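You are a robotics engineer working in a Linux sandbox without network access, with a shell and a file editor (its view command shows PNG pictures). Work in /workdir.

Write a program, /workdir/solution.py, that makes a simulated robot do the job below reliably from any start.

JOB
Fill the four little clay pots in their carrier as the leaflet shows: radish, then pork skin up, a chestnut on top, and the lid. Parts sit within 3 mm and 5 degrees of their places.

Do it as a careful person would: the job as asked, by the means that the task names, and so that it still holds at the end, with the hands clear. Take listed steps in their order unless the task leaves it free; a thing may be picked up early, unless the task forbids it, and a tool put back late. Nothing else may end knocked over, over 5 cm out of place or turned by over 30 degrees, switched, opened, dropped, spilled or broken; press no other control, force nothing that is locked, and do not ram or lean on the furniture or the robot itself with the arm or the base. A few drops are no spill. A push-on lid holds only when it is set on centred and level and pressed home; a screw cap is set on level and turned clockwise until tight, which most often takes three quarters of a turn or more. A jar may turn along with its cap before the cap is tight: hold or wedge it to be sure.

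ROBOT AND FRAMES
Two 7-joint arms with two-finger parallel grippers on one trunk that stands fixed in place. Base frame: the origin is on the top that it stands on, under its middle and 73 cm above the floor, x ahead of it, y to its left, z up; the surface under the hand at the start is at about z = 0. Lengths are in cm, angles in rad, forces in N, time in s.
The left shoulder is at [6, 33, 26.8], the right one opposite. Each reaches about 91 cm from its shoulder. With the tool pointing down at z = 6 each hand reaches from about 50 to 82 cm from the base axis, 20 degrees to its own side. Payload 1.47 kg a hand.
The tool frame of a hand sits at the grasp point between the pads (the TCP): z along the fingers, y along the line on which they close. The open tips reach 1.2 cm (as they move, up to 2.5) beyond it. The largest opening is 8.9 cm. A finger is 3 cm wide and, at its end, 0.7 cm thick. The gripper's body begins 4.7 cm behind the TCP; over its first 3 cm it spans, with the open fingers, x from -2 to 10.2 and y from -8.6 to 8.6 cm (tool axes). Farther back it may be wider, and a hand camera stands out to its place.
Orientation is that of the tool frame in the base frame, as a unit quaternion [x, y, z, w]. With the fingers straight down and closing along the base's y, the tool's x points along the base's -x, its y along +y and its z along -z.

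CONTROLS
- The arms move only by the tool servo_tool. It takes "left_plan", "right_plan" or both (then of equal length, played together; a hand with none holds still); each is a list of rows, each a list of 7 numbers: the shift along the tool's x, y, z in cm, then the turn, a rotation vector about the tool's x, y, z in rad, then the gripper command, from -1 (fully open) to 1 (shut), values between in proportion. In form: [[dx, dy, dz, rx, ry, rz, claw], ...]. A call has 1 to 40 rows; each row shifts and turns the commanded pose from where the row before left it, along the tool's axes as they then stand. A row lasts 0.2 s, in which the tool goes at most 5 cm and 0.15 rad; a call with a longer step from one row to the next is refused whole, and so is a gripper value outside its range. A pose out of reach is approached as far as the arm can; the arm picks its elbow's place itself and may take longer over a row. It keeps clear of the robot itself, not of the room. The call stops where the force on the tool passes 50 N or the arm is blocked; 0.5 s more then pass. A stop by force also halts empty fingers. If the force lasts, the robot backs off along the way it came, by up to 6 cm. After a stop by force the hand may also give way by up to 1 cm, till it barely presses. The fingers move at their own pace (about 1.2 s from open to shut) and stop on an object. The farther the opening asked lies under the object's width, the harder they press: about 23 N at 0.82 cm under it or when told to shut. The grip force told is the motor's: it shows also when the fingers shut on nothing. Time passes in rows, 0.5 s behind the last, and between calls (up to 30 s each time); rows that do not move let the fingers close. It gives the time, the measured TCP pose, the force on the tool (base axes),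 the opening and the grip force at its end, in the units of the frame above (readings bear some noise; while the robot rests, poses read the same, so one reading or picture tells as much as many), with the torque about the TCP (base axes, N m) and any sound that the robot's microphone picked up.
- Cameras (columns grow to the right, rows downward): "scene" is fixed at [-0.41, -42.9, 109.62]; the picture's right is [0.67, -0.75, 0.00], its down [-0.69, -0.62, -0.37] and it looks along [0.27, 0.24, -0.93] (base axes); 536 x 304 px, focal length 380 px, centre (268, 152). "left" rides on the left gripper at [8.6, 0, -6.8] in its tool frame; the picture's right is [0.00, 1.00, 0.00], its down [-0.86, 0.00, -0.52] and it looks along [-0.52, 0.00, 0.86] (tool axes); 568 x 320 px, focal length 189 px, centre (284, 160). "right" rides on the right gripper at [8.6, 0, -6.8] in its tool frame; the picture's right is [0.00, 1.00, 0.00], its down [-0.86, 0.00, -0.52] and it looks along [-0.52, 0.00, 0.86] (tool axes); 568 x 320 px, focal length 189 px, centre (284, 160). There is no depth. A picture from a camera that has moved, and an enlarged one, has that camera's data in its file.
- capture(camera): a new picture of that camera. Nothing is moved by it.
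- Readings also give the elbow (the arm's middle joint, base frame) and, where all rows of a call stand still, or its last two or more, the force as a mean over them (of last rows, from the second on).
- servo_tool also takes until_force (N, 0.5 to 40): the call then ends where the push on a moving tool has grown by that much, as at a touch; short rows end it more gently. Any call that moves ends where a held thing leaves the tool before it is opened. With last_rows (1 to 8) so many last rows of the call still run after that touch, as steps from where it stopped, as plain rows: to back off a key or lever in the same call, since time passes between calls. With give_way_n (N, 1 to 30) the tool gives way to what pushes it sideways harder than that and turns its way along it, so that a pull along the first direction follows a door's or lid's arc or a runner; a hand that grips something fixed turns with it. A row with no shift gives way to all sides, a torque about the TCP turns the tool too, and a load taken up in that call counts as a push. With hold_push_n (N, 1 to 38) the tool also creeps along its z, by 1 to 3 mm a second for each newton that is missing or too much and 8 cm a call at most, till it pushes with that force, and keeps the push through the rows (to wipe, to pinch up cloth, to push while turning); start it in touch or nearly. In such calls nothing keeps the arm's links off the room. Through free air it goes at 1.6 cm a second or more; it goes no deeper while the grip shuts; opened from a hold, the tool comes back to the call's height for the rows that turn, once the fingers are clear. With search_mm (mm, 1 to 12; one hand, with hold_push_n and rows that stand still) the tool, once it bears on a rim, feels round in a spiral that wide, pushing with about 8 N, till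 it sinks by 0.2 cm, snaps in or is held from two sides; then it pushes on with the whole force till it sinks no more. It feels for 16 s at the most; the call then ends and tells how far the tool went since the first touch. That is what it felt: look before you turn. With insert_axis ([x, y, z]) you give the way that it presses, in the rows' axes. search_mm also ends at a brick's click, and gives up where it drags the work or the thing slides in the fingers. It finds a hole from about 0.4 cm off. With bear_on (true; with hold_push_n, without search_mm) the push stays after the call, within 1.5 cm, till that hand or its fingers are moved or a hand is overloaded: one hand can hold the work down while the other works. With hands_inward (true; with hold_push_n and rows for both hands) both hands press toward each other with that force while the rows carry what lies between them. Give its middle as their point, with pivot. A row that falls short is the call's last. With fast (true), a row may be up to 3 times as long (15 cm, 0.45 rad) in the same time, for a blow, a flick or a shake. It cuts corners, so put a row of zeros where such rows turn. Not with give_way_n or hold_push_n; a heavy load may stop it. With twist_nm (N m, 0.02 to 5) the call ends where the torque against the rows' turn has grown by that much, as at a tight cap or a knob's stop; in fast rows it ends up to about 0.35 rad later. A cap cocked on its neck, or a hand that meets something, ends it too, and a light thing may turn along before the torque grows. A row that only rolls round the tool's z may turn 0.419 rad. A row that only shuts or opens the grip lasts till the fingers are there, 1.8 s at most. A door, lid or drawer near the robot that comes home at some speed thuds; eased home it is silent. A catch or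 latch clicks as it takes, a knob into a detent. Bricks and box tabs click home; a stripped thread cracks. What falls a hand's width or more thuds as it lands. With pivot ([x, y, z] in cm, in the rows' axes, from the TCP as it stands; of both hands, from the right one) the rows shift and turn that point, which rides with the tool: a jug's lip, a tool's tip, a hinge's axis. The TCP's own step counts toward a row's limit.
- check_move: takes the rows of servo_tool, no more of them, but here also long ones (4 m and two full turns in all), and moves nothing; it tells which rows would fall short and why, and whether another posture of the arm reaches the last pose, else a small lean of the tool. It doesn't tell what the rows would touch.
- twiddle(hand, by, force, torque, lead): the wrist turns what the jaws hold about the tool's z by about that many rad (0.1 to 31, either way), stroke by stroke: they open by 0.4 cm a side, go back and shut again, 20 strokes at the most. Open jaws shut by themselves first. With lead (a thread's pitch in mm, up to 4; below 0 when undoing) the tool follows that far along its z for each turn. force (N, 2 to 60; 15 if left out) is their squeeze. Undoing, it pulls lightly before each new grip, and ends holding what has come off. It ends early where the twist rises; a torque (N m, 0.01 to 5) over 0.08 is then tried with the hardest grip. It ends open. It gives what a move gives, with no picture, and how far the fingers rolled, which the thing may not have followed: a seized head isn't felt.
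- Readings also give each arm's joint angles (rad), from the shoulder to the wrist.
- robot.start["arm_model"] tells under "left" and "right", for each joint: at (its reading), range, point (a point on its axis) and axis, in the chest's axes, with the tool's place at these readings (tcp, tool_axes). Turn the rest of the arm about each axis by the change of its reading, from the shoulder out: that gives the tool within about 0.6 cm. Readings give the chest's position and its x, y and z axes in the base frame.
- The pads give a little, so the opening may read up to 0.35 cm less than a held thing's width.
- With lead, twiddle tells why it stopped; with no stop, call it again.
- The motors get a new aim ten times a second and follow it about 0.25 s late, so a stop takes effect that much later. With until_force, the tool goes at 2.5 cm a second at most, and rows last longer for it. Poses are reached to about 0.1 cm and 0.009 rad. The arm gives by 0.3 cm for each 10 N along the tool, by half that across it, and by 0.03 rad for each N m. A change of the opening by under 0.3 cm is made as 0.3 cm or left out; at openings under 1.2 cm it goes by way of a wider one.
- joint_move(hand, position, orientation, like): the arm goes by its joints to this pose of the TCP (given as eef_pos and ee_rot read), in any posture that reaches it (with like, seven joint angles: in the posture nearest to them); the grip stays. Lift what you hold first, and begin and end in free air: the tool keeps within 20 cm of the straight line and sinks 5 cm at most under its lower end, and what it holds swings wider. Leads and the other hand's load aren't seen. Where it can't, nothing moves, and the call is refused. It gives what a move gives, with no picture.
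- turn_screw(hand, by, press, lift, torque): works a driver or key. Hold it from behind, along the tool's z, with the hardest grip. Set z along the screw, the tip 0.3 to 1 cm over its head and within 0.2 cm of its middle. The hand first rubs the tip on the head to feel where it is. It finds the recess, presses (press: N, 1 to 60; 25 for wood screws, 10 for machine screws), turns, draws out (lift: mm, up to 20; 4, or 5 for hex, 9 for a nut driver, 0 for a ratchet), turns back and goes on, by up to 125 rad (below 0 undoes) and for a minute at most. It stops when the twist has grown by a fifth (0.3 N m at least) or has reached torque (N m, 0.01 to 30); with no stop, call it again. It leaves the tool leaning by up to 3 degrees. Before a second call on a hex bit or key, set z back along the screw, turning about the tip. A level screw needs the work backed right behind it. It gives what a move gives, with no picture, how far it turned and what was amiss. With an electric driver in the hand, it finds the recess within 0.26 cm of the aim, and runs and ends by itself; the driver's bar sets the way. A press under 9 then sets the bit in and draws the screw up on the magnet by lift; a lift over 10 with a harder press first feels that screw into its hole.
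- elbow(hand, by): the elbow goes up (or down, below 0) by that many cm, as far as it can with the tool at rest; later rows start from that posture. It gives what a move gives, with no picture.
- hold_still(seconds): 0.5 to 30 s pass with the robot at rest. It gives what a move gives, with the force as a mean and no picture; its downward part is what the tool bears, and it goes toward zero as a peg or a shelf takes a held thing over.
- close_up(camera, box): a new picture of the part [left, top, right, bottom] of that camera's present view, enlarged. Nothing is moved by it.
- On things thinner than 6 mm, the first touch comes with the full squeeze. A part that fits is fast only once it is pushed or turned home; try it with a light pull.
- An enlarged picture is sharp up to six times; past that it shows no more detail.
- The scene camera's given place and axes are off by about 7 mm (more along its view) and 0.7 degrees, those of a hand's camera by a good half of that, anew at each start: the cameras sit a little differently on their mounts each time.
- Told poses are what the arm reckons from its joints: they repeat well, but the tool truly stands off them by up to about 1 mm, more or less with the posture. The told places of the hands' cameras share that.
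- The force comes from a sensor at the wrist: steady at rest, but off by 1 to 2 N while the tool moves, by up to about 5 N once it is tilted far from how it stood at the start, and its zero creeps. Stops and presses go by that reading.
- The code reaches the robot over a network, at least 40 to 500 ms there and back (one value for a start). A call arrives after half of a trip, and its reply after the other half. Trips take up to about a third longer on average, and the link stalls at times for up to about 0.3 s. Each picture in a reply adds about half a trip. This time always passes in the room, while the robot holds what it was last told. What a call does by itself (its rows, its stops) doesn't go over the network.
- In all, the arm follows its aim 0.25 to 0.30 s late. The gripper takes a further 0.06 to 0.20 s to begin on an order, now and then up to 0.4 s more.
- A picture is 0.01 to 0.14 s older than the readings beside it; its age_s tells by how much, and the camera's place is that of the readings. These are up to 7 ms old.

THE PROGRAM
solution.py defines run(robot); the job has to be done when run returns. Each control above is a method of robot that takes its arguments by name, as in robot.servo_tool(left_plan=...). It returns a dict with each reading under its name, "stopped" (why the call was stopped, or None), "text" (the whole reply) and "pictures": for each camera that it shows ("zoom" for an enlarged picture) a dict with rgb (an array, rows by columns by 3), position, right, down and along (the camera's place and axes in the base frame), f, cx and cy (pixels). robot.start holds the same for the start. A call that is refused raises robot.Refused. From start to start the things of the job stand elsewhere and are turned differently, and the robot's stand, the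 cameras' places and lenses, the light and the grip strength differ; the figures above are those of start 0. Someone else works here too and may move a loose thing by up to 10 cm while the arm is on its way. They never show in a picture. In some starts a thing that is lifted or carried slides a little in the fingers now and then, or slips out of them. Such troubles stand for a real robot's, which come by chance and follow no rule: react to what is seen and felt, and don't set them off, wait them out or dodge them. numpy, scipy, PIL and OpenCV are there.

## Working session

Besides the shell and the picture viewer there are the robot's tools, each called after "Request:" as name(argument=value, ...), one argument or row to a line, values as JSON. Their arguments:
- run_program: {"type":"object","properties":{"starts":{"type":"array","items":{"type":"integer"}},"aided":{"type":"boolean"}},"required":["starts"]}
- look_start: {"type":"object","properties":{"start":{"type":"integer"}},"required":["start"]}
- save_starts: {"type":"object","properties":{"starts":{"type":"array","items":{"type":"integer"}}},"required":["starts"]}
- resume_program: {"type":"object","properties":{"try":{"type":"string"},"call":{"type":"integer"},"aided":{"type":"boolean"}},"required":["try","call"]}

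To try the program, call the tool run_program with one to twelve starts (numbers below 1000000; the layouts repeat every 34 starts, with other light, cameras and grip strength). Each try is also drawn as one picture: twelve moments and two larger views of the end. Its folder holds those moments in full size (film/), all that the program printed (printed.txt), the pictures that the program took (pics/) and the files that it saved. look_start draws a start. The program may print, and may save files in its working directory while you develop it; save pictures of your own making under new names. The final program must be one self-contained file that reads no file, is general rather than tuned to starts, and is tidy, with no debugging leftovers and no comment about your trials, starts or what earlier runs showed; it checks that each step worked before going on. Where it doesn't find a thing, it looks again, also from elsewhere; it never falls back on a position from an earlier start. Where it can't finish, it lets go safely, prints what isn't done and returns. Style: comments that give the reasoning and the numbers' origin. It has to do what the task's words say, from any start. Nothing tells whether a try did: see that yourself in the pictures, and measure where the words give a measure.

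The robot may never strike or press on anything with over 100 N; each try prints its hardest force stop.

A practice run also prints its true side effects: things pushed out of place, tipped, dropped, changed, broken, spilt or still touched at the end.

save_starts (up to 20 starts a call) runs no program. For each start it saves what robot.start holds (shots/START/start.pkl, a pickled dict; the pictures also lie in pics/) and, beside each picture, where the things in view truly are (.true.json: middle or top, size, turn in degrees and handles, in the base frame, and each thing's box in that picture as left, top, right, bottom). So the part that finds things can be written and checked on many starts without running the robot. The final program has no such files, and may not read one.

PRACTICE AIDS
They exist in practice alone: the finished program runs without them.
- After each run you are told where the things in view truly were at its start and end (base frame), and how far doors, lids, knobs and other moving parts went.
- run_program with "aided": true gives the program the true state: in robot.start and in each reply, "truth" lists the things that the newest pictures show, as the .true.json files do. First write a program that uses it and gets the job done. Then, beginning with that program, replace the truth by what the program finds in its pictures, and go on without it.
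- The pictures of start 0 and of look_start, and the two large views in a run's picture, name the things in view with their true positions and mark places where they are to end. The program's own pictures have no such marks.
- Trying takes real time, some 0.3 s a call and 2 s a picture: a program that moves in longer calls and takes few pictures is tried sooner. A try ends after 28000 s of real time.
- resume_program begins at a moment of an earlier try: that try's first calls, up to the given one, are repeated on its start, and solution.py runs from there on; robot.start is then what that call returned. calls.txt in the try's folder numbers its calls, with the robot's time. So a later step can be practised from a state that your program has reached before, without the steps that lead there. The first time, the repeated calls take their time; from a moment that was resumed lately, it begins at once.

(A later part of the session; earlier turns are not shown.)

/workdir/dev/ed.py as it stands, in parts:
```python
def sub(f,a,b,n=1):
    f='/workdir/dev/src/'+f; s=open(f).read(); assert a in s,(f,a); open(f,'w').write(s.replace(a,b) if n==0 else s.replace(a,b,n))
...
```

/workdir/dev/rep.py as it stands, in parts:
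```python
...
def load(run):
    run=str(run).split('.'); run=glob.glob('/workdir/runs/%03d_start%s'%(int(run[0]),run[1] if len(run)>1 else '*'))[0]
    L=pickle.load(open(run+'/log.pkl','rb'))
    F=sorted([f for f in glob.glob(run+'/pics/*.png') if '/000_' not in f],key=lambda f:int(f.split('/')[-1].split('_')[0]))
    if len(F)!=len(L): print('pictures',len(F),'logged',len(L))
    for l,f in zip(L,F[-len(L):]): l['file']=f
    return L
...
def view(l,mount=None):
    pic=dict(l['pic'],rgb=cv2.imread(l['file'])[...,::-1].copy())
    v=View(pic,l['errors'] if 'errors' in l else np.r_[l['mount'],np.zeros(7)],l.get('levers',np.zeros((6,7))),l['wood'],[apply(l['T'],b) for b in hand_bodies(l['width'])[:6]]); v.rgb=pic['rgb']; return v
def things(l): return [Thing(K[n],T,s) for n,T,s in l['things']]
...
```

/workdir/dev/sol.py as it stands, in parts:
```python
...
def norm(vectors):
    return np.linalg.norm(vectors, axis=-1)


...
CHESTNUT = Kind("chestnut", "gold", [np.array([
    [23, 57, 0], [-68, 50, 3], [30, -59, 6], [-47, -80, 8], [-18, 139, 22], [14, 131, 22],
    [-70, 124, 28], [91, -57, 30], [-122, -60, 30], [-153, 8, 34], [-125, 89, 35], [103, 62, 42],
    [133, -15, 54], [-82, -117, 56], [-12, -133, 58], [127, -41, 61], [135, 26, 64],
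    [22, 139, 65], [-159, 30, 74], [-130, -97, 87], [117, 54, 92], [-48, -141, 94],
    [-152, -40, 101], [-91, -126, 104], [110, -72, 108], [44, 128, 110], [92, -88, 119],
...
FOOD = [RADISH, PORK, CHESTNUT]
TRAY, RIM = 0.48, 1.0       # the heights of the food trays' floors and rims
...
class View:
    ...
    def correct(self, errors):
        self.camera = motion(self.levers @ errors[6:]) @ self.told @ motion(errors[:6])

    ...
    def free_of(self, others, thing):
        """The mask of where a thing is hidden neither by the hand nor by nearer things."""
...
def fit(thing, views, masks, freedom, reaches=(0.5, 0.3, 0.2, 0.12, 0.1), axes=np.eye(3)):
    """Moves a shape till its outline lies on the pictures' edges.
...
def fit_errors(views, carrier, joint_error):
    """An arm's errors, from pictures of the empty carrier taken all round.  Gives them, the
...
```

```bash
cd /workdir/dev; cp final_v56.py ../solution.py; for s in 5125 121 7006; do echo "-- $s"; grep -E "^mount|plain|SETBACK|slip at|CORRECT|LIFT|Held" ../runs/063_start$s/log.txt | cut -c1-120 | head -24; done; echo; echo -- 7005; grep -vE "^aside|   now|pic |CHECK|detour" ../runs/063_start7005/log.txt | cut -c1-130 | head -90
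```

```text
-- 5125
plain share 0.968
mount left [-0.25 -0.15 -1.32] [-7 -4  1  0  0  0  0  0  0  0] [ 31.68 -10.92] -88.0 0.900
mount left [-0.23 -0.16 -1.27] [-7 -5  0  0 -1  4  0  0  0 -1] [ 31.49 -11.05] -88.4 0.970
plain share 0.774
mount right [ 0.13 -0.58  0.17] [  1   9 -15   0   0   0   0   0   0   0] [ 31.65 -10.5 ] -87.8 0.774
mount right [ 0.24 -0.51  0.18] [ -1   2 -13   0  -3   2   6  -7  -5   2] [ 31.7  -10.84] -88.0 0.977
SETBACK 134 Trying again: the pot does not lie as it seemed to
slip at [18.3  6.3  6.2] 0.0 11.5 stopped in row 12 (left hand): the held thing left the tool; the commanded pose is now
SETBACK 242 Trying again: the pot slipped out of the fingers
-- 121
plain share 0.961
mount left [-0.08 -0.43  0.09] [-3 12  4  0  0  0  0  0  0  0] [ 31.1  -10.16] -85.3 0.900
mount left [-0.06 -0.39  0.08] [-3 12  2  0  2 -5 -2  1  4  1] [31.22 -9.95] -84.9 0.992
plain share 0.853
mount right [-0.01  0.31 -0.53] [7 3 8 0 0 0 0 0 0 0] [ 30.96 -10.06] -85.6 0.853
mount right [ 0.06  0.3  -0.5 ] [ 5  1 10  1 -4 -1  5 -3 -4  0] [ 31.05 -10.11] -85.7 0.989
SETBACK 125 Trying again: the pot does not lie as it seemed to
SETBACK 242 Trying again: a pot is still lost
SETBACK 298 Trying again: a pot is still lost
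SETBACK 343 Trying again: a pot is still lost
SETBACK 391 Trying again: a pot is still lost
SETBACK 444 Trying again: a pot is still lost
placed chestnut(35.64,-4.47,5.70|-86 t0 s0.95) shift 0.21 yaw 0.1 CORRECT
placed chestnut(35.68,-4.36,5.70|-86 t0 s0.93) shift 0.24 yaw 0.3 CORRECT
placed lid(36.40,-14.98,7.00|-85 t5 s0.79) shift 0.23 yaw 0.0 CORRECT
-- 7006
plain share 0.985
mount left [-0.05  0.15  0.46] [-2  0  3  0  0  0  0  0  0  0] [ 30.85 -20.96] -95.0 0.900
mount left [-0.05  0.12  0.51] [-2  0  3  0 -1  0 -1  1  1 -1] [ 30.81 -21.02] -95.0 0.987
plain share 0.969
mount right [-0.72 -0.5  -0.52] [-3  6  4  0  0  0  0  0  0  0] [ 30.91 -20.93] -95.1 0.900
mount right [-0.65 -0.47 -0.52] [-2  2  5  0  0  0  0 -2  2 -1] [ 30.86 -21.04] -95.2 0.985
slip at [ 20.6 -20.1   9.5] 3.99 0.0 stopped in row 26 (left hand): the held thing left the tool; the commanded pose is 
SETBACK 263 Trying again: the radish slipped out of the fingers
placed radish(26.10,-15.14,1.60|-95 t0 s1.00) shift 0.23 yaw 0.0 CORRECT
placed radish(36.58,-16.07,1.60|-95 t0 s1.00) shift 0.27 yaw 0.0 CORRECT

-- 7005
carrier [ 28.35  -9.95 -92.86   1.82]
leaflet [ 53.61 -10.29   2.18]
plain share 0.998
mount left [0.16 0.01 0.35] [4 2 0 0 0 0 0 0 0 0] [28.34 -9.52] -93.0 0.900
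mount left [ 0.13 -0.01  0.41] [ 4  4 -1  0  3  0 -6  0  4  1] [28.36 -9.59] -92.9 0.997
plain share 0.982
mount right [-0.04  0.13 -0.14] [ 2 -4  0  0  0  0  0  0  0  0] [28.32 -9.58] -93.2 0.900
mount right [-0.04  0.11 -0.09] [ 2 -4 -2  0 -2  0  0  1  2  0] [28.27 -9.59] -93.1 0.986
== pot 76 129.2
stays 0.94
examine pot(25.50,8.71,0.00|-93 t0 s0.75) pot(25.43,8.49,0.10|-9 t0 s0.80)
   match 0.89 floor 0.10
gripped pot 7.88 27.2 at [25.48  8.49  5.62]
held pot [ 0.04  0.   -0.12] score 0.70
   STOP 105 stopped in row 12 (left hand): the held thing left the tool; the commanded pose is now the measured one [-0.3, -0.1, 0
slip at [28.1  0.1  6.7] 1.16 1.6 stopped in row 12 (left hand): the held thing left the tool; the commanded pose is now the measu
SETBACK 105 Trying again: the pot slipped out of the fingers
missing pot(23.46,-4.26,1.01|-85 t2 s0.20) False
finds None
missing pot(33.66,-5.38,1.16|-93 t2 s0.19) False
finds None
search pot(27.00,5.21,0.00|-93 t0 s0.83) pot(26.74,5.19,0.12|-173 t1 s0.66) 730
closer pot(26.71,5.24,0.09|-173 t0 s0.68) 1099
== pot 141 229.4
stays 0.94
examine pot(26.71,5.24,0.09|-173 t0 s0.73) pot(26.75,5.28,0.12|-173 t0 s0.90)
   match 0.90 floor 0.12
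gripped pot 7.88 27.5 at [26.78  5.31  5.63]
held pot [ 0.18 -0.01 -0.17] score 0.78
stays 0.84
   STOP 159 stopped in row 23 (left hand): the force on the tool changed by as much as was asked; the commanded pose now lies on t
touch True [-0.02  0.05  0.  ]
potoff 1 0.13 -0.1
gripped pot 7.92 26.9 at [ 33.31 -15.03   6.81]
held pot [ 0.05 -0.01  0.  ] score 0.66
ALIGN pot(33.34,-15.03,1.16|-93 t1 s0.78) [0.08 0.03 0.01] -0.1
potoff 1 0.09 -0.2
placed pot(33.36,-15.07,1.15|-93 t1 s0.79) shift 0.09 yaw 0.2 
== pot 181 290.6
stays 0.89
examine pot(37.50,9.21,0.00|-93 t0 s0.79) pot(37.38,9.14,0.13|-0 t0 s0.78)
   match 0.86 floor 0.13
gripped pot 7.84 27.4 at [37.43  9.13  5.57]
held pot [ 0.15 -0.02 -0.2 ] score 0.64
stays 0.79
   STOP 200 stopped in row 24 (left hand): the force on the tool changed by as much as was asked; the commanded pose now lies on t
touch True [-0.04  0.03  0.02]
potoff 1 0.04 0.3
placed pot(22.92,-14.49,1.20|-93 t1 s0.84) shift 0.04 yaw 0.3 
== pot 208 333.4
stays 0.77
examine pot(37.50,20.21,0.00|-93 t0 s0.82) pot(37.64,20.06,0.20|11 t0 s0.60)
   match 0.88 floor 0.20
SETBACK 221 Trying again: the pot does not lie as it seemed to
search pot(38.00,20.21,0.00|-93 t0 s0.82) pot(37.66,19.91,0.29|-169 t1 s0.62) 729
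closer pot(37.63,19.90,0.30|-169 t0 s0.70) 1111
== pot 246 385.1
stays 0.66
examine pot(25.00,23.71,0.00|-93 t0 s0.71) pot(24.86,23.52,0.17|16 t0 s0.60)
   match 0.87 floor 0.17
SETBACK 258 Trying again: the pot does not lie as it seemed to
search pot(25.00,23.71,0.00|-93 t0 s0.84) pot(23.69,23.44,7.03|22 t164 s0.46) 627
closer pot(24.99,23.64,0.26|23 t1 s0.57) 1091
== pot 289 445.8
stays 0.76
examine pot(37.63,19.90,0.30|-169 t0 s0.77) pot(37.65,19.94,0.28|-169 t0 s0.86)
   match 0.88 floor 0.28
gripped pot 7.88 27.5 at [37.62 19.85  5.89]
held pot [ 0.11 -0.01 -0.06] score 0.76
stays 0.67
   STOP 311 stopped in row 19 (left hand): the force on the tool changed by as much as was asked; the commanded pose now lies on t
touch True [-0.03 -0.08  0.7 ]
placed pot(23.62,-4.08,1.30|-97 t1 s0.69) shift 0.17 yaw 3.7 CORRECT
gripped pot 7.88 28.0 at [23.5  -4.08  6.86]
held pot [ 0.26 -0.02 -0.08] score 0.65
stays 0.71
   STOP 330 stopped in row 21 (left hand): the force on the tool changed by as much as was asked; the commanded pose now lies on t
touch True [-0.03  0.04  0.3 ]
placed pot(23.44,-4.14,1.31|-93 t3 s0.70) shift 0.03 yaw 0.1 CORRECT
gripped pot 7.96 27.6 at [23.6  -4.21  6.95]
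held pot [ 0.28  0.01 -0.15] score 0.57
stays 0.71
   STOP 349 stopped in row 21 (left hand): the force on the tool changed by as much as was asked; the commanded pose now lies on t
touch True [0.01 0.06 0.42]
placed pot(23.54,-4.24,1.31|-92 t3 s0.68) shift 0.16 yaw 0.9 CORRECT
gripped pot 7.96 27.8 at [23.58 -4.28  6.98]
held pot [ 0.34  0.01 -0.19] score 0.53
stays 0.79
   STOP 368 stopped in row 19 (left hand): the force on the tool changed by as much as was asked; the commanded pose now lies on t
touch True [0.11 0.1  0.48]
```

```bash
cd /workdir/dev; grep -E "SETBACK|^carrier|slip at|placed|LIFT|Held|aside [a-z]*\(|Error|STOP.*50" ../runs/063_start7005/log.txt | cut -c1-110 | sed -n 9,48p; echo; grep -vE "^aside [lr]|   now|pic |CHECK|detour" ../runs/063_start121/log.txt | cut -c1-120 | sed -n '/SETBACK 125/,/SETBACK 298/p' | grep -E "SETBACK|search|closer|examine|match|finds" | head -24
```

```text
placed pot(23.44,-4.14,1.31|-93 t3 s0.70) shift 0.03 yaw 0.1 CORRECT
placed pot(23.54,-4.24,1.31|-92 t3 s0.68) shift 0.16 yaw 0.9 CORRECT
placed pot(23.62,-4.29,1.31|-93 t3 s0.69) shift 0.25 yaw 0.5 CORRECT
placed pot(24.12,-3.68,1.48|-93 t6 s0.65) shift 0.80 yaw 0.5 CORRECT
placed pot(23.51,-4.39,1.30|-96 t1 s0.73) shift 0.28 yaw 2.8 CORRECT
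SETBACK 447 Trying again: the pot does not stand upright in the open
SETBACK 447 Trying again: found no way to look round a lost part
SETBACK 510 Trying again: the pot does not lie as it seemed to
SETBACK 576 Trying again: a pot is still lost
SETBACK 643 Trying again: a pot is still lost
SETBACK 698 Trying again: a pot is still lost
placed pot(33.73,-4.76,1.12|-93 t0 s0.84) shift 0.08 yaw 0.1 
placed pot(33.79,-4.91,1.32|-93 t0 s0.78) shift 0.23 yaw 0.0 CORRECT
SETBACK 775 Trying again: the left arm did not get there (stopped in row 6 (left hand): the held thing left th
slip at [34.  -5.1  7.4] 0.0 22.1 None
SETBACK 777 Trying again: the pot slipped out of the fingers
Held up: the left arm did not get there (None)
carrier [ 30.21 -11.49 -99.98   1.71]
carrier anew carrier(30.23,-11.61,0.23|-101 t0 s0.73) moved 2.75
placed pot(34.40,-17.56,1.37|-101 t0 s0.84) shift 0.12 yaw 0.5 CORRECT
SETBACK 833 Trying again: the carrier is not where it was
carrier anew carrier(30.20,-11.59,0.20|-101 t0 s0.76) moved 0.04
placed pot(24.06,-15.61,1.37|-101 t0 s0.87) shift 0.18 yaw 0.6 CORRECT
slip at [ 23.5 -15.2   7.1] 4.56 6.1 stopped in row 5 (left hand): the held thing left the tool; the commanded
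SETBACK 861 Trying again: the pot slipped out of the fingers
SETBACK 899 Trying again: the pot is not in its place
SETBACK 951 Trying again: the pot is not in its place
carrier [ 29.53 -12.36 -95.19   0.36]
carrier [ 31.13 -12.81 -96.62   0.34]
carrier [ 31.13 -12.81 -96.62   0.38]
SETBACK 992 Trying again: the carrier is not in sight
carrier [ 29.28 -12.36 -95.19   0.36]
carrier [  22.73  -34.76 -119.82    0.54]
carrier [ 31.13 -12.81 -96.62   0.4 ]
SETBACK 1006 Trying again: the carrier is not in sight
carrier [ 29.28 -12.61 -95.19   0.37]
carrier [  22.48  -34.76 -122.69    0.56]
carrier [ 31.13 -12.81 -96.62   0.42]
SETBACK 1020 Trying again: the carrier is not in sight
carrier [ 29.28 -12.61 -95.19   0.33]

SETBACK 125 Trying again: the pot does not lie as it seemed to
search pot(16.00,19.44,0.00|-86 t0 s0.77) pot(15.85,19.58,0.19|155 t1 s0.68) 736
closer pot(15.86,19.60,0.19|155 t0 s0.63) 1106
examine pot(33.00,24.44,0.00|-85 t0 s0.82) pot(32.55,24.92,0.09|16 t0 s0.87)
   match 0.91 floor 0.09
examine pot(23.00,6.94,0.00|-86 t0 s0.80) pot(23.13,7.37,-0.01|5 t0 s0.85)
   match 0.87 floor -0.01
SETBACK 242 Trying again: a pot is still lost
search pot(16.00,19.44,0.00|-86 t0 s0.78) pot(15.83,19.52,0.17|154 t2 s0.65) 732
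closer pot(15.87,19.58,0.21|154 t0 s0.59) 1103
SETBACK 298 Trying again: a pot is still lost
```

```bash
cd /workdir/dev; cat > t58.py <<'EOF'
from rep import *
import sys
np.set_printoptions(suppress=True,linewidth=200)
def cases(run):
    L=load(run); out={'left':[], 'right':[]}
    for i in range(len(L)-2):
        a,b,c=L[i:i+3]
        if a['point'] is None or b['point'] is None or a['load'] or b['load'] or a['side']!=b['side']: continue
        if norm(a['point']-b['point'])>1e-6 or c['point'] is None or norm(c['point']-a['point'])<1e-6 or c['width']>8.5: continue
        ts=things(c); t=min(ts[1:],key=lambda t:norm(t.middle-a['point']))
        if norm(t.middle-a['point'])>2 or t.T[2,3]>0.8 or t.kind is CHESTNUT and False: continue
        out[a['side']].append((t,ts,[view(a),view(b)]))
    return L,out
for run in sys.argv[1:]:
    L,C=cases(run)
    for side in C:
        cal=[l for l in L if l['side']==side and l['point'] is not None and abs(l['point'][2]-2)<1e-6][:6]
        vs=[view(l) for l in cal]
        if not C[side]: continue
        for je in (0,0.0003,0.0005,0.001,0.003):
            e,T,sh=fit_errors(vs,things(cal[0])[0],je); S=[];Z=[]
            for t,ts,views in C[side]:
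                for v in views: v.correct(e)
                f=fit(t,views,[v.free_of(ts,t) for v in views],(1,1,1,0.004,0.004,0.3))
                S.append(f.score); Z.append(f.T[2,3]-(TRAY if t.kind in FOOD and t.T[2,3]>0.3 else 0))
            print(run,side[0],'%.4f sh %.2f'%(je,sh),np.round(e[:3],2),np.round(e[6:]*1e3).astype(int),'n%d score %.2f min %.2f  z %.2f..%.2f'%(len(S),np.mean(S),min(S),min(Z),max(Z)))
EOF
(python3 t58.py 63.5125 63.7005 > o1.txt &  python3 t58.py 63.121 63.7006 > o2.txt; wait); cat o1.txt o2.txt
```

```text
63.5125 l 0.0000 sh 0.97 [-0.25 -0.15 -1.32] [0 0 0 0 0 0 0] n9 score 0.91 min 0.79  z 0.04..0.10
63.5125 l 0.0003 sh 0.97 [-0.22 -0.16 -1.29] [ 0 -1  4  0  0  0  0] n9 score 0.90 min 0.80  z 0.01..0.15
63.5125 l 0.0005 sh 0.97 [-0.21 -0.16 -1.28] [ 0 -1  4  0  0  0  0] n9 score 0.89 min 0.80  z -0.00..0.16
63.5125 l 0.0010 sh 0.97 [-0.21 -0.16 -1.28] [ 0 -1  4  0  0  0  0] n9 score 0.89 min 0.78  z -0.00..0.16
63.5125 l 0.0030 sh 0.97 [-0.23 -0.16 -1.27] [ 0 -1  4  0  0  0 -1] n9 score 0.89 min 0.77  z -0.01..0.16
63.5125 r 0.0000 sh 0.77 [ 0.13 -0.58  0.17] [0 0 0 0 0 0 0] n12 score 0.76 min 0.51  z -0.17..0.14
63.5125 r 0.0003 sh 0.97 [ 0.25 -0.51  0.18] [ 0 -3  2  5 -7 -4  0] n12 score 0.84 min 0.79  z -0.02..0.10
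63.5125 r 0.0005 sh 0.97 [ 0.26 -0.51  0.18] [ 0 -3  2  5 -7 -4  0] n12 score 0.84 min 0.79  z -0.02..0.10
63.5125 r 0.0010 sh 0.97 [ 0.26 -0.51  0.18] [ 0 -3  2  5 -7 -5  0] n12 score 0.83 min 0.79  z -0.02..0.10
63.5125 r 0.0030 sh 0.98 [ 0.24 -0.51  0.18] [ 0 -3  2  6 -7 -5  2] n12 score 0.83 min 0.79  z -0.02..0.10
63.7005 l 0.0000 sh 1.00 [0.16 0.01 0.35] [0 0 0 0 0 0 0] n4 score 0.87 min 0.85  z 0.07..0.09
63.7005 l 0.0003 sh 1.00 [0.15 0.01 0.36] [ 0  0  0 -1  0  1  0] n4 score 0.88 min 0.85  z 0.08..0.11
63.7005 l 0.0005 sh 1.00 [0.14 0.   0.38] [ 0  1  1 -3  0  2  0] n4 score 0.87 min 0.84  z 0.09..0.18
63.7005 l 0.0010 sh 1.00 [ 0.13 -0.    0.4 ] [ 0  2  1 -5  0  3  0] n4 score 0.85 min 0.81  z 0.10..0.24
63.7005 l 0.0030 sh 1.00 [ 0.13 -0.01  0.41] [ 0  3  0 -6  0  4  1] n4 score 0.84 min 0.78  z 0.10..0.28
63.7005 r 0.0000 sh 0.98 [-0.04  0.13 -0.14] [0 0 0 0 0 0 0] n1 score 0.88 min 0.88  z 0.03..0.03
63.7005 r 0.0003 sh 0.98 [-0.03  0.13 -0.12] [ 0 -1  0  0  0  1  0] n1 score 0.85 min 0.85  z 0.07..0.07
63.7005 r 0.0005 sh 0.98 [-0.04  0.12 -0.11] [ 0 -2  0  0  0  2  0] n1 score 0.85 min 0.85  z 0.09..0.09
63.7005 r 0.0010 sh 0.98 [-0.04  0.11 -0.09] [ 0 -2  0  0  0  2  0] n1 score 0.84 min 0.84  z 0.10..0.10
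63.7005 r 0.0030 sh 0.99 [-0.04  0.11 -0.09] [ 0 -2  0  0  1  2  0] n1 score 0.84 min 0.84  z 0.11..0.11
63.121 l 0.0000 sh 0.96 [-0.08 -0.43  0.09] [0 0 0 0 0 0 0] n8 score 0.90 min 0.80  z 0.02..0.10
63.121 l 0.0003 sh 0.99 [-0.05 -0.38  0.06] [ 0  1 -3  0  1  3  0] n8 score 0.93 min 0.86  z 0.02..0.14
63.121 l 0.0005 sh 0.99 [-0.05 -0.38  0.06] [ 0  1 -4  0  1  3  0] n8 score 0.92 min 0.85  z 0.02..0.14
63.121 l 0.0010 sh 0.99 [-0.06 -0.39  0.07] [ 0  2 -4 -1  1  4  0] n8 score 0.92 min 0.84  z 0.00..0.15
63.121 l 0.0030 sh 0.99 [-0.06 -0.39  0.08] [ 0  2 -5 -2  1  4  1] n8 score 0.91 min 0.83  z -0.01..0.15
63.121 r 0.0000 sh 0.85 [-0.01  0.31 -0.53] [0 0 0 0 0 0 0] n12 score 0.81 min 0.59  z -0.11..0.06
63.121 r 0.0003 sh 0.99 [ 0.05  0.3  -0.5 ] [ 0 -4  0  4 -3 -4  0] n12 score 0.84 min 0.68  z -0.07..0.11
63.121 r 0.0005 sh 0.99 [ 0.06  0.3  -0.5 ] [ 0 -4 -1  5 -3 -4  0] n12 score 0.84 min 0.67  z -0.07..0.11
63.121 r 0.0010 sh 0.99 [ 0.06  0.3  -0.5 ] [ 0 -4 -1  5 -3 -4  0] n12 score 0.84 min 0.68  z -0.07..0.09
63.121 r 0.0030 sh 0.99 [ 0.06  0.3  -0.5 ] [ 1 -4 -1  5 -3 -4  0] n12 score 0.84 min 0.67  z -0.07..0.09
63.7006 l 0.0000 sh 0.99 [-0.05  0.15  0.46] [0 0 0 0 0 0 0] n9 score 0.91 min 0.82  z 0.00..0.07
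63.7006 l 0.0003 sh 0.99 [-0.05  0.13  0.5 ] [0 0 0 0 1 0 0] n9 score 0.88 min 0.77  z -0.03..0.04
63.7006 l 0.0005 sh 0.99 [-0.05  0.13  0.5 ] [ 0  0  0 -1  1  0  0] n9 score 0.88 min 0.76  z -0.03..0.04
63.7006 l 0.0010 sh 0.99 [-0.05  0.13  0.51] [ 0 -1  0 -1  1  0  0] n9 score 0.87 min 0.75  z -0.04..0.04
63.7006 l 0.0030 sh 0.99 [-0.05  0.12  0.51] [ 0 -1  0 -1  1  1 -1] n9 score 0.86 min 0.75  z -0.04..0.04
63.7006 r 0.0000 sh 0.97 [-0.72 -0.5  -0.52] [0 0 0 0 0 0 0] n12 score 0.81 min 0.78  z 0.00..0.16
63.7006 r 0.0003 sh 0.98 [-0.66 -0.46 -0.53] [ 0  0  0  0 -1  2  0] n12 score 0.82 min 0.76  z 0.01..0.17
63.7006 r 0.0005 sh 0.98 [-0.66 -0.46 -0.53] [ 0  0  0  0 -2  2  0] n12 score 0.82 min 0.75  z 0.01..0.17
63.7006 r 0.0010 sh 0.98 [-0.65 -0.47 -0.53] [ 0  0  0  0 -2  2  0] n12 score 0.82 min 0.75  z 0.01..0.16
63.7006 r 0.0030 sh 0.98 [-0.65 -0.47 -0.52] [ 0  0  0  0 -2  2 -1] n12 score 0.82 min 0.75  z 0.01..0.16
```

```bash
cd /workdir/dev; grep -n "joint_error" src/*.py; grep -n "def calibrate" -A70 src/d_job.py
```

```text
src/b_vision.py:442:def fit_errors(views, carrier, joint_error):
src/b_vision.py:446:    expected = np.repeat((0.5, 0.008, joint_error), (3, 3, 7))
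src/d_job.py:359:        for joint_error in (0, 0.003):
src/d_job.py:360:            errors, T, share = fit_errors(views, self.carrier, joint_error)
341:    def calibrate(self):
342-        """Six looks at the empty carrier, from three sides and two heights, off its middle."""
343-        arm, views = self.arm, []
344-        if arm.wood is None:
345-            self.detect(self.wide_view(self.carrier.T[:2, 3] + (0, -10)))
346-        centre = self.carrier.T[:3, 3] + (0, 0, 2)
347-        stations = [(1.3, 30, 0.5, 8), (3.1, 30, 0.35, -8), (4.9, 30, 0.5, 7),
348-                    (4.9, 22, 0.4, -5), (3.1, 22, 0.45, 5), (1.3, 22, 0.4, -5)]
349-        for twist, distance, angle, aside in stations[::1 if arm.present_twist() < PI else -1]:
350-            heading = arm.bearing(centre) + twist
351-            point = centre + about_z(heading) @ (0, aside, 0)
352-            headings = heading + np.array([0, 0.5, -0.5])
353-            poses = self.camera_poses(point, [(0, angle)], distance, headings)
354-            views += self.view_from(poses, centre, 10)
355-        if len(views) < 4:
356-            raise Setback("could not get round the carrier")
357-        # The joints' errors are mostly too small to be measured so.  They are only fitted
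358-        # where the camera's mount alone does not explain the pictures.
359-        for joint_error in (0, 0.003):
360-            errors, T, share = fit_errors(views, self.carrier, joint_error)
361-            print("mount", arm.side, np.round(errors[:3], 2), np.round(errors[3:] * 1e3).astype(int), np.round(T[:2, 3], 2), "%.1f %.3f" % (np.degrees(yaw_of(T)), share))  # DBG
362-            if share > 0.95:
363-                break
364-        if share < 0.85:
365-            self.doubt = True
366-            raise Setback("the pictures of the carrier do not agree")
367-        arm.errors, arm.saw_carrier = errors, T[:3, 3]
368-        self.move_carrier(T)
369-        self.detect([view for spot in self.lookouts()[:2] for view in self.wide_view(spot, 40)])
370-
371-    # ---- taking a part
372-
373-    def promise(self, thing):
374-        """Other people's things can look like a part, but lie far out, and not on a tray."""
375-        likely = self.astray(thing) or (abs(thing.T[2, 3] - TRAY) < 0.25) == (thing.kind in FOOD)
376-        return thing.score - 0.004 * apart(thing.T, self.carrier.T) + 0.5 * likely \
377-            - 0.08 * self.failures(thing) - 0.32 * self.failures(thing, Mistaken)
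378-
379-    def choose(self, kind):
380-        """Of as many likely parts as are still needed, the nearest that has given least trouble."""
381-        found = sorted((t for t in self.loose if t.kind is kind), key=self.promise, reverse=True)
382-        found = [t for t in found[:len(self.waiting(kind))]
383-                 if self.promise(t) > min(0.8, self.promise(found[0]) - 0.01)]
384-        return min(found, default=None,
385-                   key=lambda t: (self.failures(t), apart(t.T, self.carrier.T)))
386-
387-    def find_part(self, kind):
388-        """A loose part of this kind as it lies now; looks all round if none is likely."""
389-        guess, centre = self.choose(kind), self.carrier.T[:2, 3]
390-        views = self.wide_view(centre if guess is None else (centre + guess.T[:2, 3]) / 2, 34)
391-        if not (views and self.carrier_stays(views)):
392-            self.check_carrier()
393-        self.detect(views)
394-        for spot in self.lookouts():
395-            guess = self.choose(kind)
396-            if guess and self.promise(guess) > 0.8:
397-                break
398-            self.detect(self.wide_view(spot, 30), kind)
399-        guess = self.choose(kind)
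400-        if guess is None or self.promise(guess) < 0.8:
401-            for mishap in self.mishaps[::-1]:
402-                if mishap.kind is kind and self.failures(mishap) < 2:
403-                    self.duds.append((mishap, None))
404-                    self.leads.append(mishap)
405-                    raise Setback(f"a {kind.name} is still lost")
406-        if guess is None:
407-            raise OutOfReach(f"no {kind.name} is in sight")
408-        return guess
409-
410-    def examine(self, guess):
411-        """The exact pose of a loose part, and the close pictures that show it."""
```

```bash
cd /workdir/dev; diff -r src_v56 src; cat build.sh
```

```text
diff -r src_v56/a_shapes.py src/a_shapes.py
63a64,68
> def motion(x):
>     """The pose for three shifts and a turn vector."""
>     return pose(x[:3], turn(x[3:]))
> 
> 
diff -r src_v56/b_vision.py src/b_vision.py
25c25
<     """A picture with its camera.  `mount` corrects the camera's told place and axes."""
---
>     """A picture with its camera.  `errors` and `levers` are the arm's when it was taken."""
27c27
<     def __init__(self, picture, mount, wood, hand=()):
---
>     def __init__(self, picture, errors, levers, wood=0, hand=()):
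34c34,35
<         self.set_mount(mount)
---
>         self.levers = levers
>         self.correct(errors)
59,60c60,61
<     def set_mount(self, mount):
<         self.camera = self.told @ pose(mount[:3], turn(mount[3:]))
---
>     def correct(self, errors):
>         self.camera = motion(self.levers @ errors[6:]) @ self.told @ motion(errors[:6])
441,443c442,447
< def fit_mount(views, carrier):
<     """The camera's error on its mount, from pictures of the empty carrier taken all round.
<     Gives the mount, the carrier's pose and the share of hole edges that agree with both."""
---
> def fit_errors(views, carrier, joint_error):
>     """An arm's errors, from pictures of the empty carrier taken all round.  Gives them, the
>     carrier's pose and the share of hole edges that agree with both."""
>     # The camera is said to be off by about 4 mm and 0.4 degrees on its mount.
>     expected = np.repeat((0.5, 0.008, joint_error), (3, 3, 7))
> 
446,447c450,451
<             view.set_mount(x[:6])
<         return pose((x[6], x[7], 0), about_z(x[8]))
---
>             view.correct(x[3:] * expected)
>         return pose((x[0], x[1], 0), about_z(x[2]))
449,451c453,454
<     x = np.r_[np.zeros(6), carrier.T[:2, 3], yaw_of(carrier.T)]
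<     # The mount is said to be off by about 4 mm and 0.4 degrees.
<     prior = np.array([0.5, 0.5, 0.5, 0.008, 0.008, 0.008])
---
>     x = np.r_[carrier.T[:2, 3], yaw_of(carrier.T), np.zeros(len(expected))]
>     unpack(x)
453,455c456,457
<     for view in views:      # each picture finds the holes by itself, wherever the mount puts them
<         view.set_mount(x[:6])
<         near = grid(*[np.arange(-2, 2.1, 0.2) + at for at in x[6:8]], x[8] + np.arange(-3, 4) / 50)
---
>     for view in views:      # each picture finds the holes by itself, wherever the errors put them
>         near = grid(*[np.arange(-2, 2.1, 0.2) + at for at in x[:2]], x[2] + np.arange(-3, 4) / 50)
475c477
<                 + [0.03 * x[:6] / prior])
---
>                 + [0.03 * x[3:]])
479c481
<     return x[:6], starts[0], np.mean(abs(misses(x)) < 0.06)
---
>     return x[3:] * expected, starts[0], np.mean(abs(misses(x)) < 0.06)
diff -r src_v56/c_motion.py src/c_motion.py
104c104,106
<         self.shoulder = np.array(model["point"][0]) + robot.start["chest position"]
---
>         points = np.array(model["point"]) + robot.start["chest position"]
>         self.chain = list(zip(points, np.array(model["axis"]), model["at"]))
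>         self.shoulder = points[0]
111c113,114
<         self.mount = np.zeros(6)    # its camera's error in place and turn
---
>         self.errors = np.zeros(13)  # of its camera's place and turn, and of its 7 joints' readings
>         self.error = np.eye(4)      # what those of the joints add to the TCP's told place and axes
113c116
<         self.saw_carrier = None     # where it found the carrier while it measured `mount`
---
>         self.saw_carrier = None     # where it found the carrier while it measured `errors`
116c119
<         self.eye = inverse(self.T) @ View(picture, self.mount, 0).told
---
>         self.eye = inverse(self.T) @ View(picture, self.errors, self.levers()).told
118a122,137
>     def levers(self):
>         """For each joint, a column: the shift and turn of the hand's frame for each rad."""
>         T, columns = np.eye(4), []
>         for (point, axis, at), angle in zip(self.chain, self.joints):
>             columns.append(np.r_[np.cross(apply(T, point), T[:3, :3] @ axis), T[:3, :3] @ axis])
>             R = turn(axis * (angle - at))
>             T = T @ pose(point - R @ point, R)
>         return np.array(columns).T
> 
>     def as_told(self, T):
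>         """A true pose as the arm, in its present posture, would tell it."""
>         return pose(T[:3, 3] - self.error[:3, 3], self.error[:3, :3].T @ T[:3, :3])
> 
>     def as_true(self, T):
>         return pose(T[:3, 3] + self.error[:3, 3], self.error[:3, :3] @ T[:3, :3])
> 
123c142
<         self.T = pose(reading("eef_pos"), Rotation.from_quat(reading("ee_rot")).as_matrix())
---
>         told = pose(reading("eef_pos"), Rotation.from_quat(reading("ee_rot")).as_matrix())
125a145,148
>         commanded = None if aim is None else self.as_told(aim)
>         correction = motion(self.levers() @ self.errors[6:])
>         self.T = correction @ told
>         self.error = pose((self.T - told)[:3, 3], correction[:3, :3])
128c151,152
<         if aim is not None:
---
>         if commanded is not None:
>             aim = self.as_true(commanded)
281c305,306
<         steps = [inverse(a) @ b for a, b in zip([self.aim] + list(poses), poses)]
---
>         poses = [self.as_told(T) for T in [self.aim, *poses]]
>         steps = [inverse(a) @ b for a, b in zip(poses, poses[1:])]
338a364
>         error, goal = self.error, poses[-1]
340c366,369
<         if stopped or norm(self.T[:3, 3] - poses[-1][:3, 3]) > 0.6:
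---
>         drift = norm((self.error - error)[:3, 3])       # the joints' errors work out differently
>         if not stopped and drift > 0.08 and norm((self.T - goal)[:3, 3]) < drift + 0.6:
>             stopped = self.play([goal])
>         if stopped or norm((self.T - goal)[:3, 3]) > 0.6:
480c509
<             self.wood = wood_tones(View(picture, self.mount, 0))
---
>             self.wood = wood_tones(View(picture, self.errors, self.levers()))
482c511
<         return View(picture, self.mount, self.wood, hand)
---
>         return View(picture, self.errors, self.levers(), self.wood, hand)
diff -r src_v56/d_job.py src/d_job.py
37a38
>         self.flaws = {}                         # (kind, recess): whether corrections were in vain
319c320
<             # Each arm reckons its place up to 1 mm off, so each goes by its own measurement.
---
>             # The arms reckon a place a few mm apart at most, so each goes by its own measurement.
322c323
<                 self.move_carrier(pose(bias * (norm(bias) < 0.3)) @ self.carrier.T)
---
>                 self.move_carrier(pose(bias * (norm(bias) < 0.5)) @ self.carrier.T)
356,357c357,363
<         mount, T, share = fit_mount(views, self.carrier)
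<         print("mount", arm.side, np.round(mount, 4), np.round(T[:2, 3], 2), np.degrees(yaw_of(T)), share)  # DBG
---
>         # The joints' errors are mostly too small to be measured so.  They are only fitted
>         # where the camera's mount alone does not explain the pictures.
>         for joint_error in (0, 0.003):
>             errors, T, share = fit_errors(views, self.carrier, joint_error)
>             print("mount", arm.side, np.round(errors[:3], 2), np.round(errors[3:] * 1e3).astype(int), np.round(T[:2, 3], 2), "%.1f %.3f" % (np.degrees(yaw_of(T)), share))  # DBG
>             if share > 0.95:
>                 break
361c367
<         arm.mount, arm.saw_carrier = mount, T[:3, 3]
---
>         arm.errors, arm.saw_carrier = errors, T[:3, 3]
537c543
<     def put(self, recess):
---
>     def put(self, recess, allowance=(0, 0, 0)):
539c545
<         stack, target = self.stacks[recess], self.target(kind, recess)
---
>         stack, target = self.stacks[recess], pose(allowance) @ self.target(kind, recess)
932,933c938
<             if not good:
<                 print(f"Not done: a {kind.name} stays {shift:.2f} cm, {angle:.2f} rad off.")
---
>             self.flaws[kind, recess] = not good
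947c952,954
<         self.put(recess)
---
>         # A small miss that has come twice in a row is the arm's own: it aims off by as much.
>         miss = (thing.T - target)[:3, 3] * (1, 1, 0)
>         self.put(recess, -miss * (self.corrections[tries] % 2 == 0 and norm(miss) < 0.5))
1046,1050c1053,1059
<         for level, kind in enumerate(STEPS):
<             missing = sum(count <= level for count in done)
<             if missing:
<                 print(f"Not done: {missing} of the 4 places still lack their {kind.name}.")
<         if self.progress() == 4 * len(STEPS):
---
>         faults = [f"the {kind.name} in place {i + 1} is "
>                   + ("missing or unchecked" if count <= level else "not seated as it should be")
>                   for i, count in enumerate(done) for level, kind in enumerate(STEPS)
>                   if count <= level or self.flaws.get((kind, i))]
>         for fault in faults:
>             print(f"Not done: {fault}.")
>         if not faults:
#!/bin/bash
# usage: build.sh [final|dev] [extra]
cd /workdir/dev
cat src/*.py > sol.py
if [ "$1" = final ]; then grep -v '# DBG$' sol.py > ../solution.py; else cat sol.py $2 debug.py > ../solution.py; fi
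python3 -c "import ast;ast.parse(open('../solution.py').read())"
```

```bash
cd /workdir/dev; cat > e37.py <<'EOF'
from ed import *
sub('src/d_job.py', '''        # The joints' errors are mostly too small to be measured so.  They are only fitted
        # where the camera's mount alone does not explain the pictures.
        for joint_error in (0, 0.003):
''', '''        # The joints' errors are mostly too small to be measured so, and are only fitted where
        # the camera's mount alone does not explain the pictures.  1 mm at the tool is 0.002 rad
        # at a joint, but the edge points of one picture err together: hence a sixth of that.
        for joint_error in (0, 0.0003):
''')
EOF
cat ed.py; PYTHONPATH=. python3 e37.py; sed -n 355,368p src/d_job.py; ./build.sh final; python3 smoke.py; awk 'length>100' ../solution.py; grep -n "DBG\|show(" ../solution.py; wc ../solution.py; cp ../solution.py final_v57.py; rm -rf src_v57; cp -r src src_v57; python3 -m pyflakes ../solution.py 2>&1 | head
```

```text
def sub(f,a,b,n=1):
    f='/workdir/dev/src/'+f; s=open(f).read(); assert a in s,(f,a); open(f,'w').write(s.replace(a,b) if n==0 else s.replace(a,b,n))
def between(f,a,b,new):
    f='/workdir/dev/src/'+f; s=open(f).read(); i=s.index(a); j=s.index(b,i) if b else len(s); open(f,'w').write(s[:i]+new+s[j:])
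        if len(views) < 4:
            raise Setback("could not get round the carrier")
        # The joints' errors are mostly too small to be measured so.  They are only fitted
        # where the camera's mount alone does not explain the pictures.
        for joint_error in (0, 0.003):
            errors, T, share = fit_errors(views, self.carrier, joint_error)
            print("mount", arm.side, np.round(errors[:3], 2), np.round(errors[3:] * 1e3).astype(int), np.round(T[:2, 3], 2), "%.1f %.3f" % (np.degrees(yaw_of(T)), share))  # DBG
            if share > 0.95:
                break
        if share < 0.85:
            self.doubt = True
            raise Setback("the pictures of the carrier do not agree")
        arm.errors, arm.saw_carrier = errors, T[:3, 3]
        self.move_carrier(T)
ok
  2347  14517 115434 ../solution.py
python3.13: No module named pyflakesTraceback (most recent call last):
  File "/workdir/dev/e37.py", line 2, in <module>
    sub('src/d_job.py', '''        # The joints' errors are mostly too small to be measured so.  They are only fitted
    ~~~^^^^^^^^^^^^^^^^^^^^^^^^^^^^^^^^^^^^^^^^^^^^^^^^^^^^^^^^^^^^^^^^^^^^^^^^^^^^^^^^^^^^^^^^^^^^^^^^^^^^^^^^^^^^^^
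            # where the camera's mount alone does not explain the pictures.
            ^^^^^^^^^^^^^^^^^^^^^^^^^^^^^^^^^^^^^^^^^^^^^^^^^^^^^^^^^^^^^^^
    ...<4 lines>...
            for joint_error in (0, 0.0003):
            ^^^^^^^^^^^^^^^^^^^^^^^^^^^^^^^
    ''')
    ^^^^
  File "/workdir/dev/ed.py", line 2, in sub
    f='/workdir/dev/src/'+f; s=open(f).read(); assert a in s,(f,a); open(f,'w').write(s.replace(a,b) if n==0 else s.replace(a,b,n))
                               ~~~~^^^
FileNotFoundError: [Errno 2] No such file or directory: '/workdir/dev/src/src/d_job.py'
```

```bash
cd /workdir/dev; sed -i "s#'src/d_job.py'#'d_job.py'#" e37.py; PYTHONPATH=. python3 e37.py; sed -n 355,368p src/d_job.py; ./build.sh final; python3 smoke.py; awk 'length>100' ../solution.py; grep -n "DBG\|show(" ../solution.py; wc ../solution.py; cp ../solution.py final_v57.py; rm -rf src_v57; cp -r src src_v57; grep -n "0.0003" ../solution.py
```

```text
        if len(views) < 4:
            raise Setback("could not get round the carrier")
        # The joints' errors are mostly too small to be measured so, and are only fitted where
        # the camera's mount alone does not explain the pictures.  1 mm at the tool is 0.002 rad
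        # at a joint, but the edge points of one picture err together: hence a sixth of that.
        for joint_error in (0, 0.0003):
            errors, T, share = fit_errors(views, self.carrier, joint_error)
            print("mount", arm.side, np.round(errors[:3], 2), np.round(errors[3:] * 1e3).astype(int), np.round(T[:2, 3], 2), "%.1f %.3f" % (np.degrees(yaw_of(T)), share))  # DBG
            if share > 0.95:
                break
        if share < 0.85:
            self.doubt = True
            raise Setback("the pictures of the carrier do not agree")
        arm.errors, arm.saw_carrier = errors, T[:3, 3]
ok
  2348  14543 115558 ../solution.py
1659:        for joint_error in (0, 0.0003):
```

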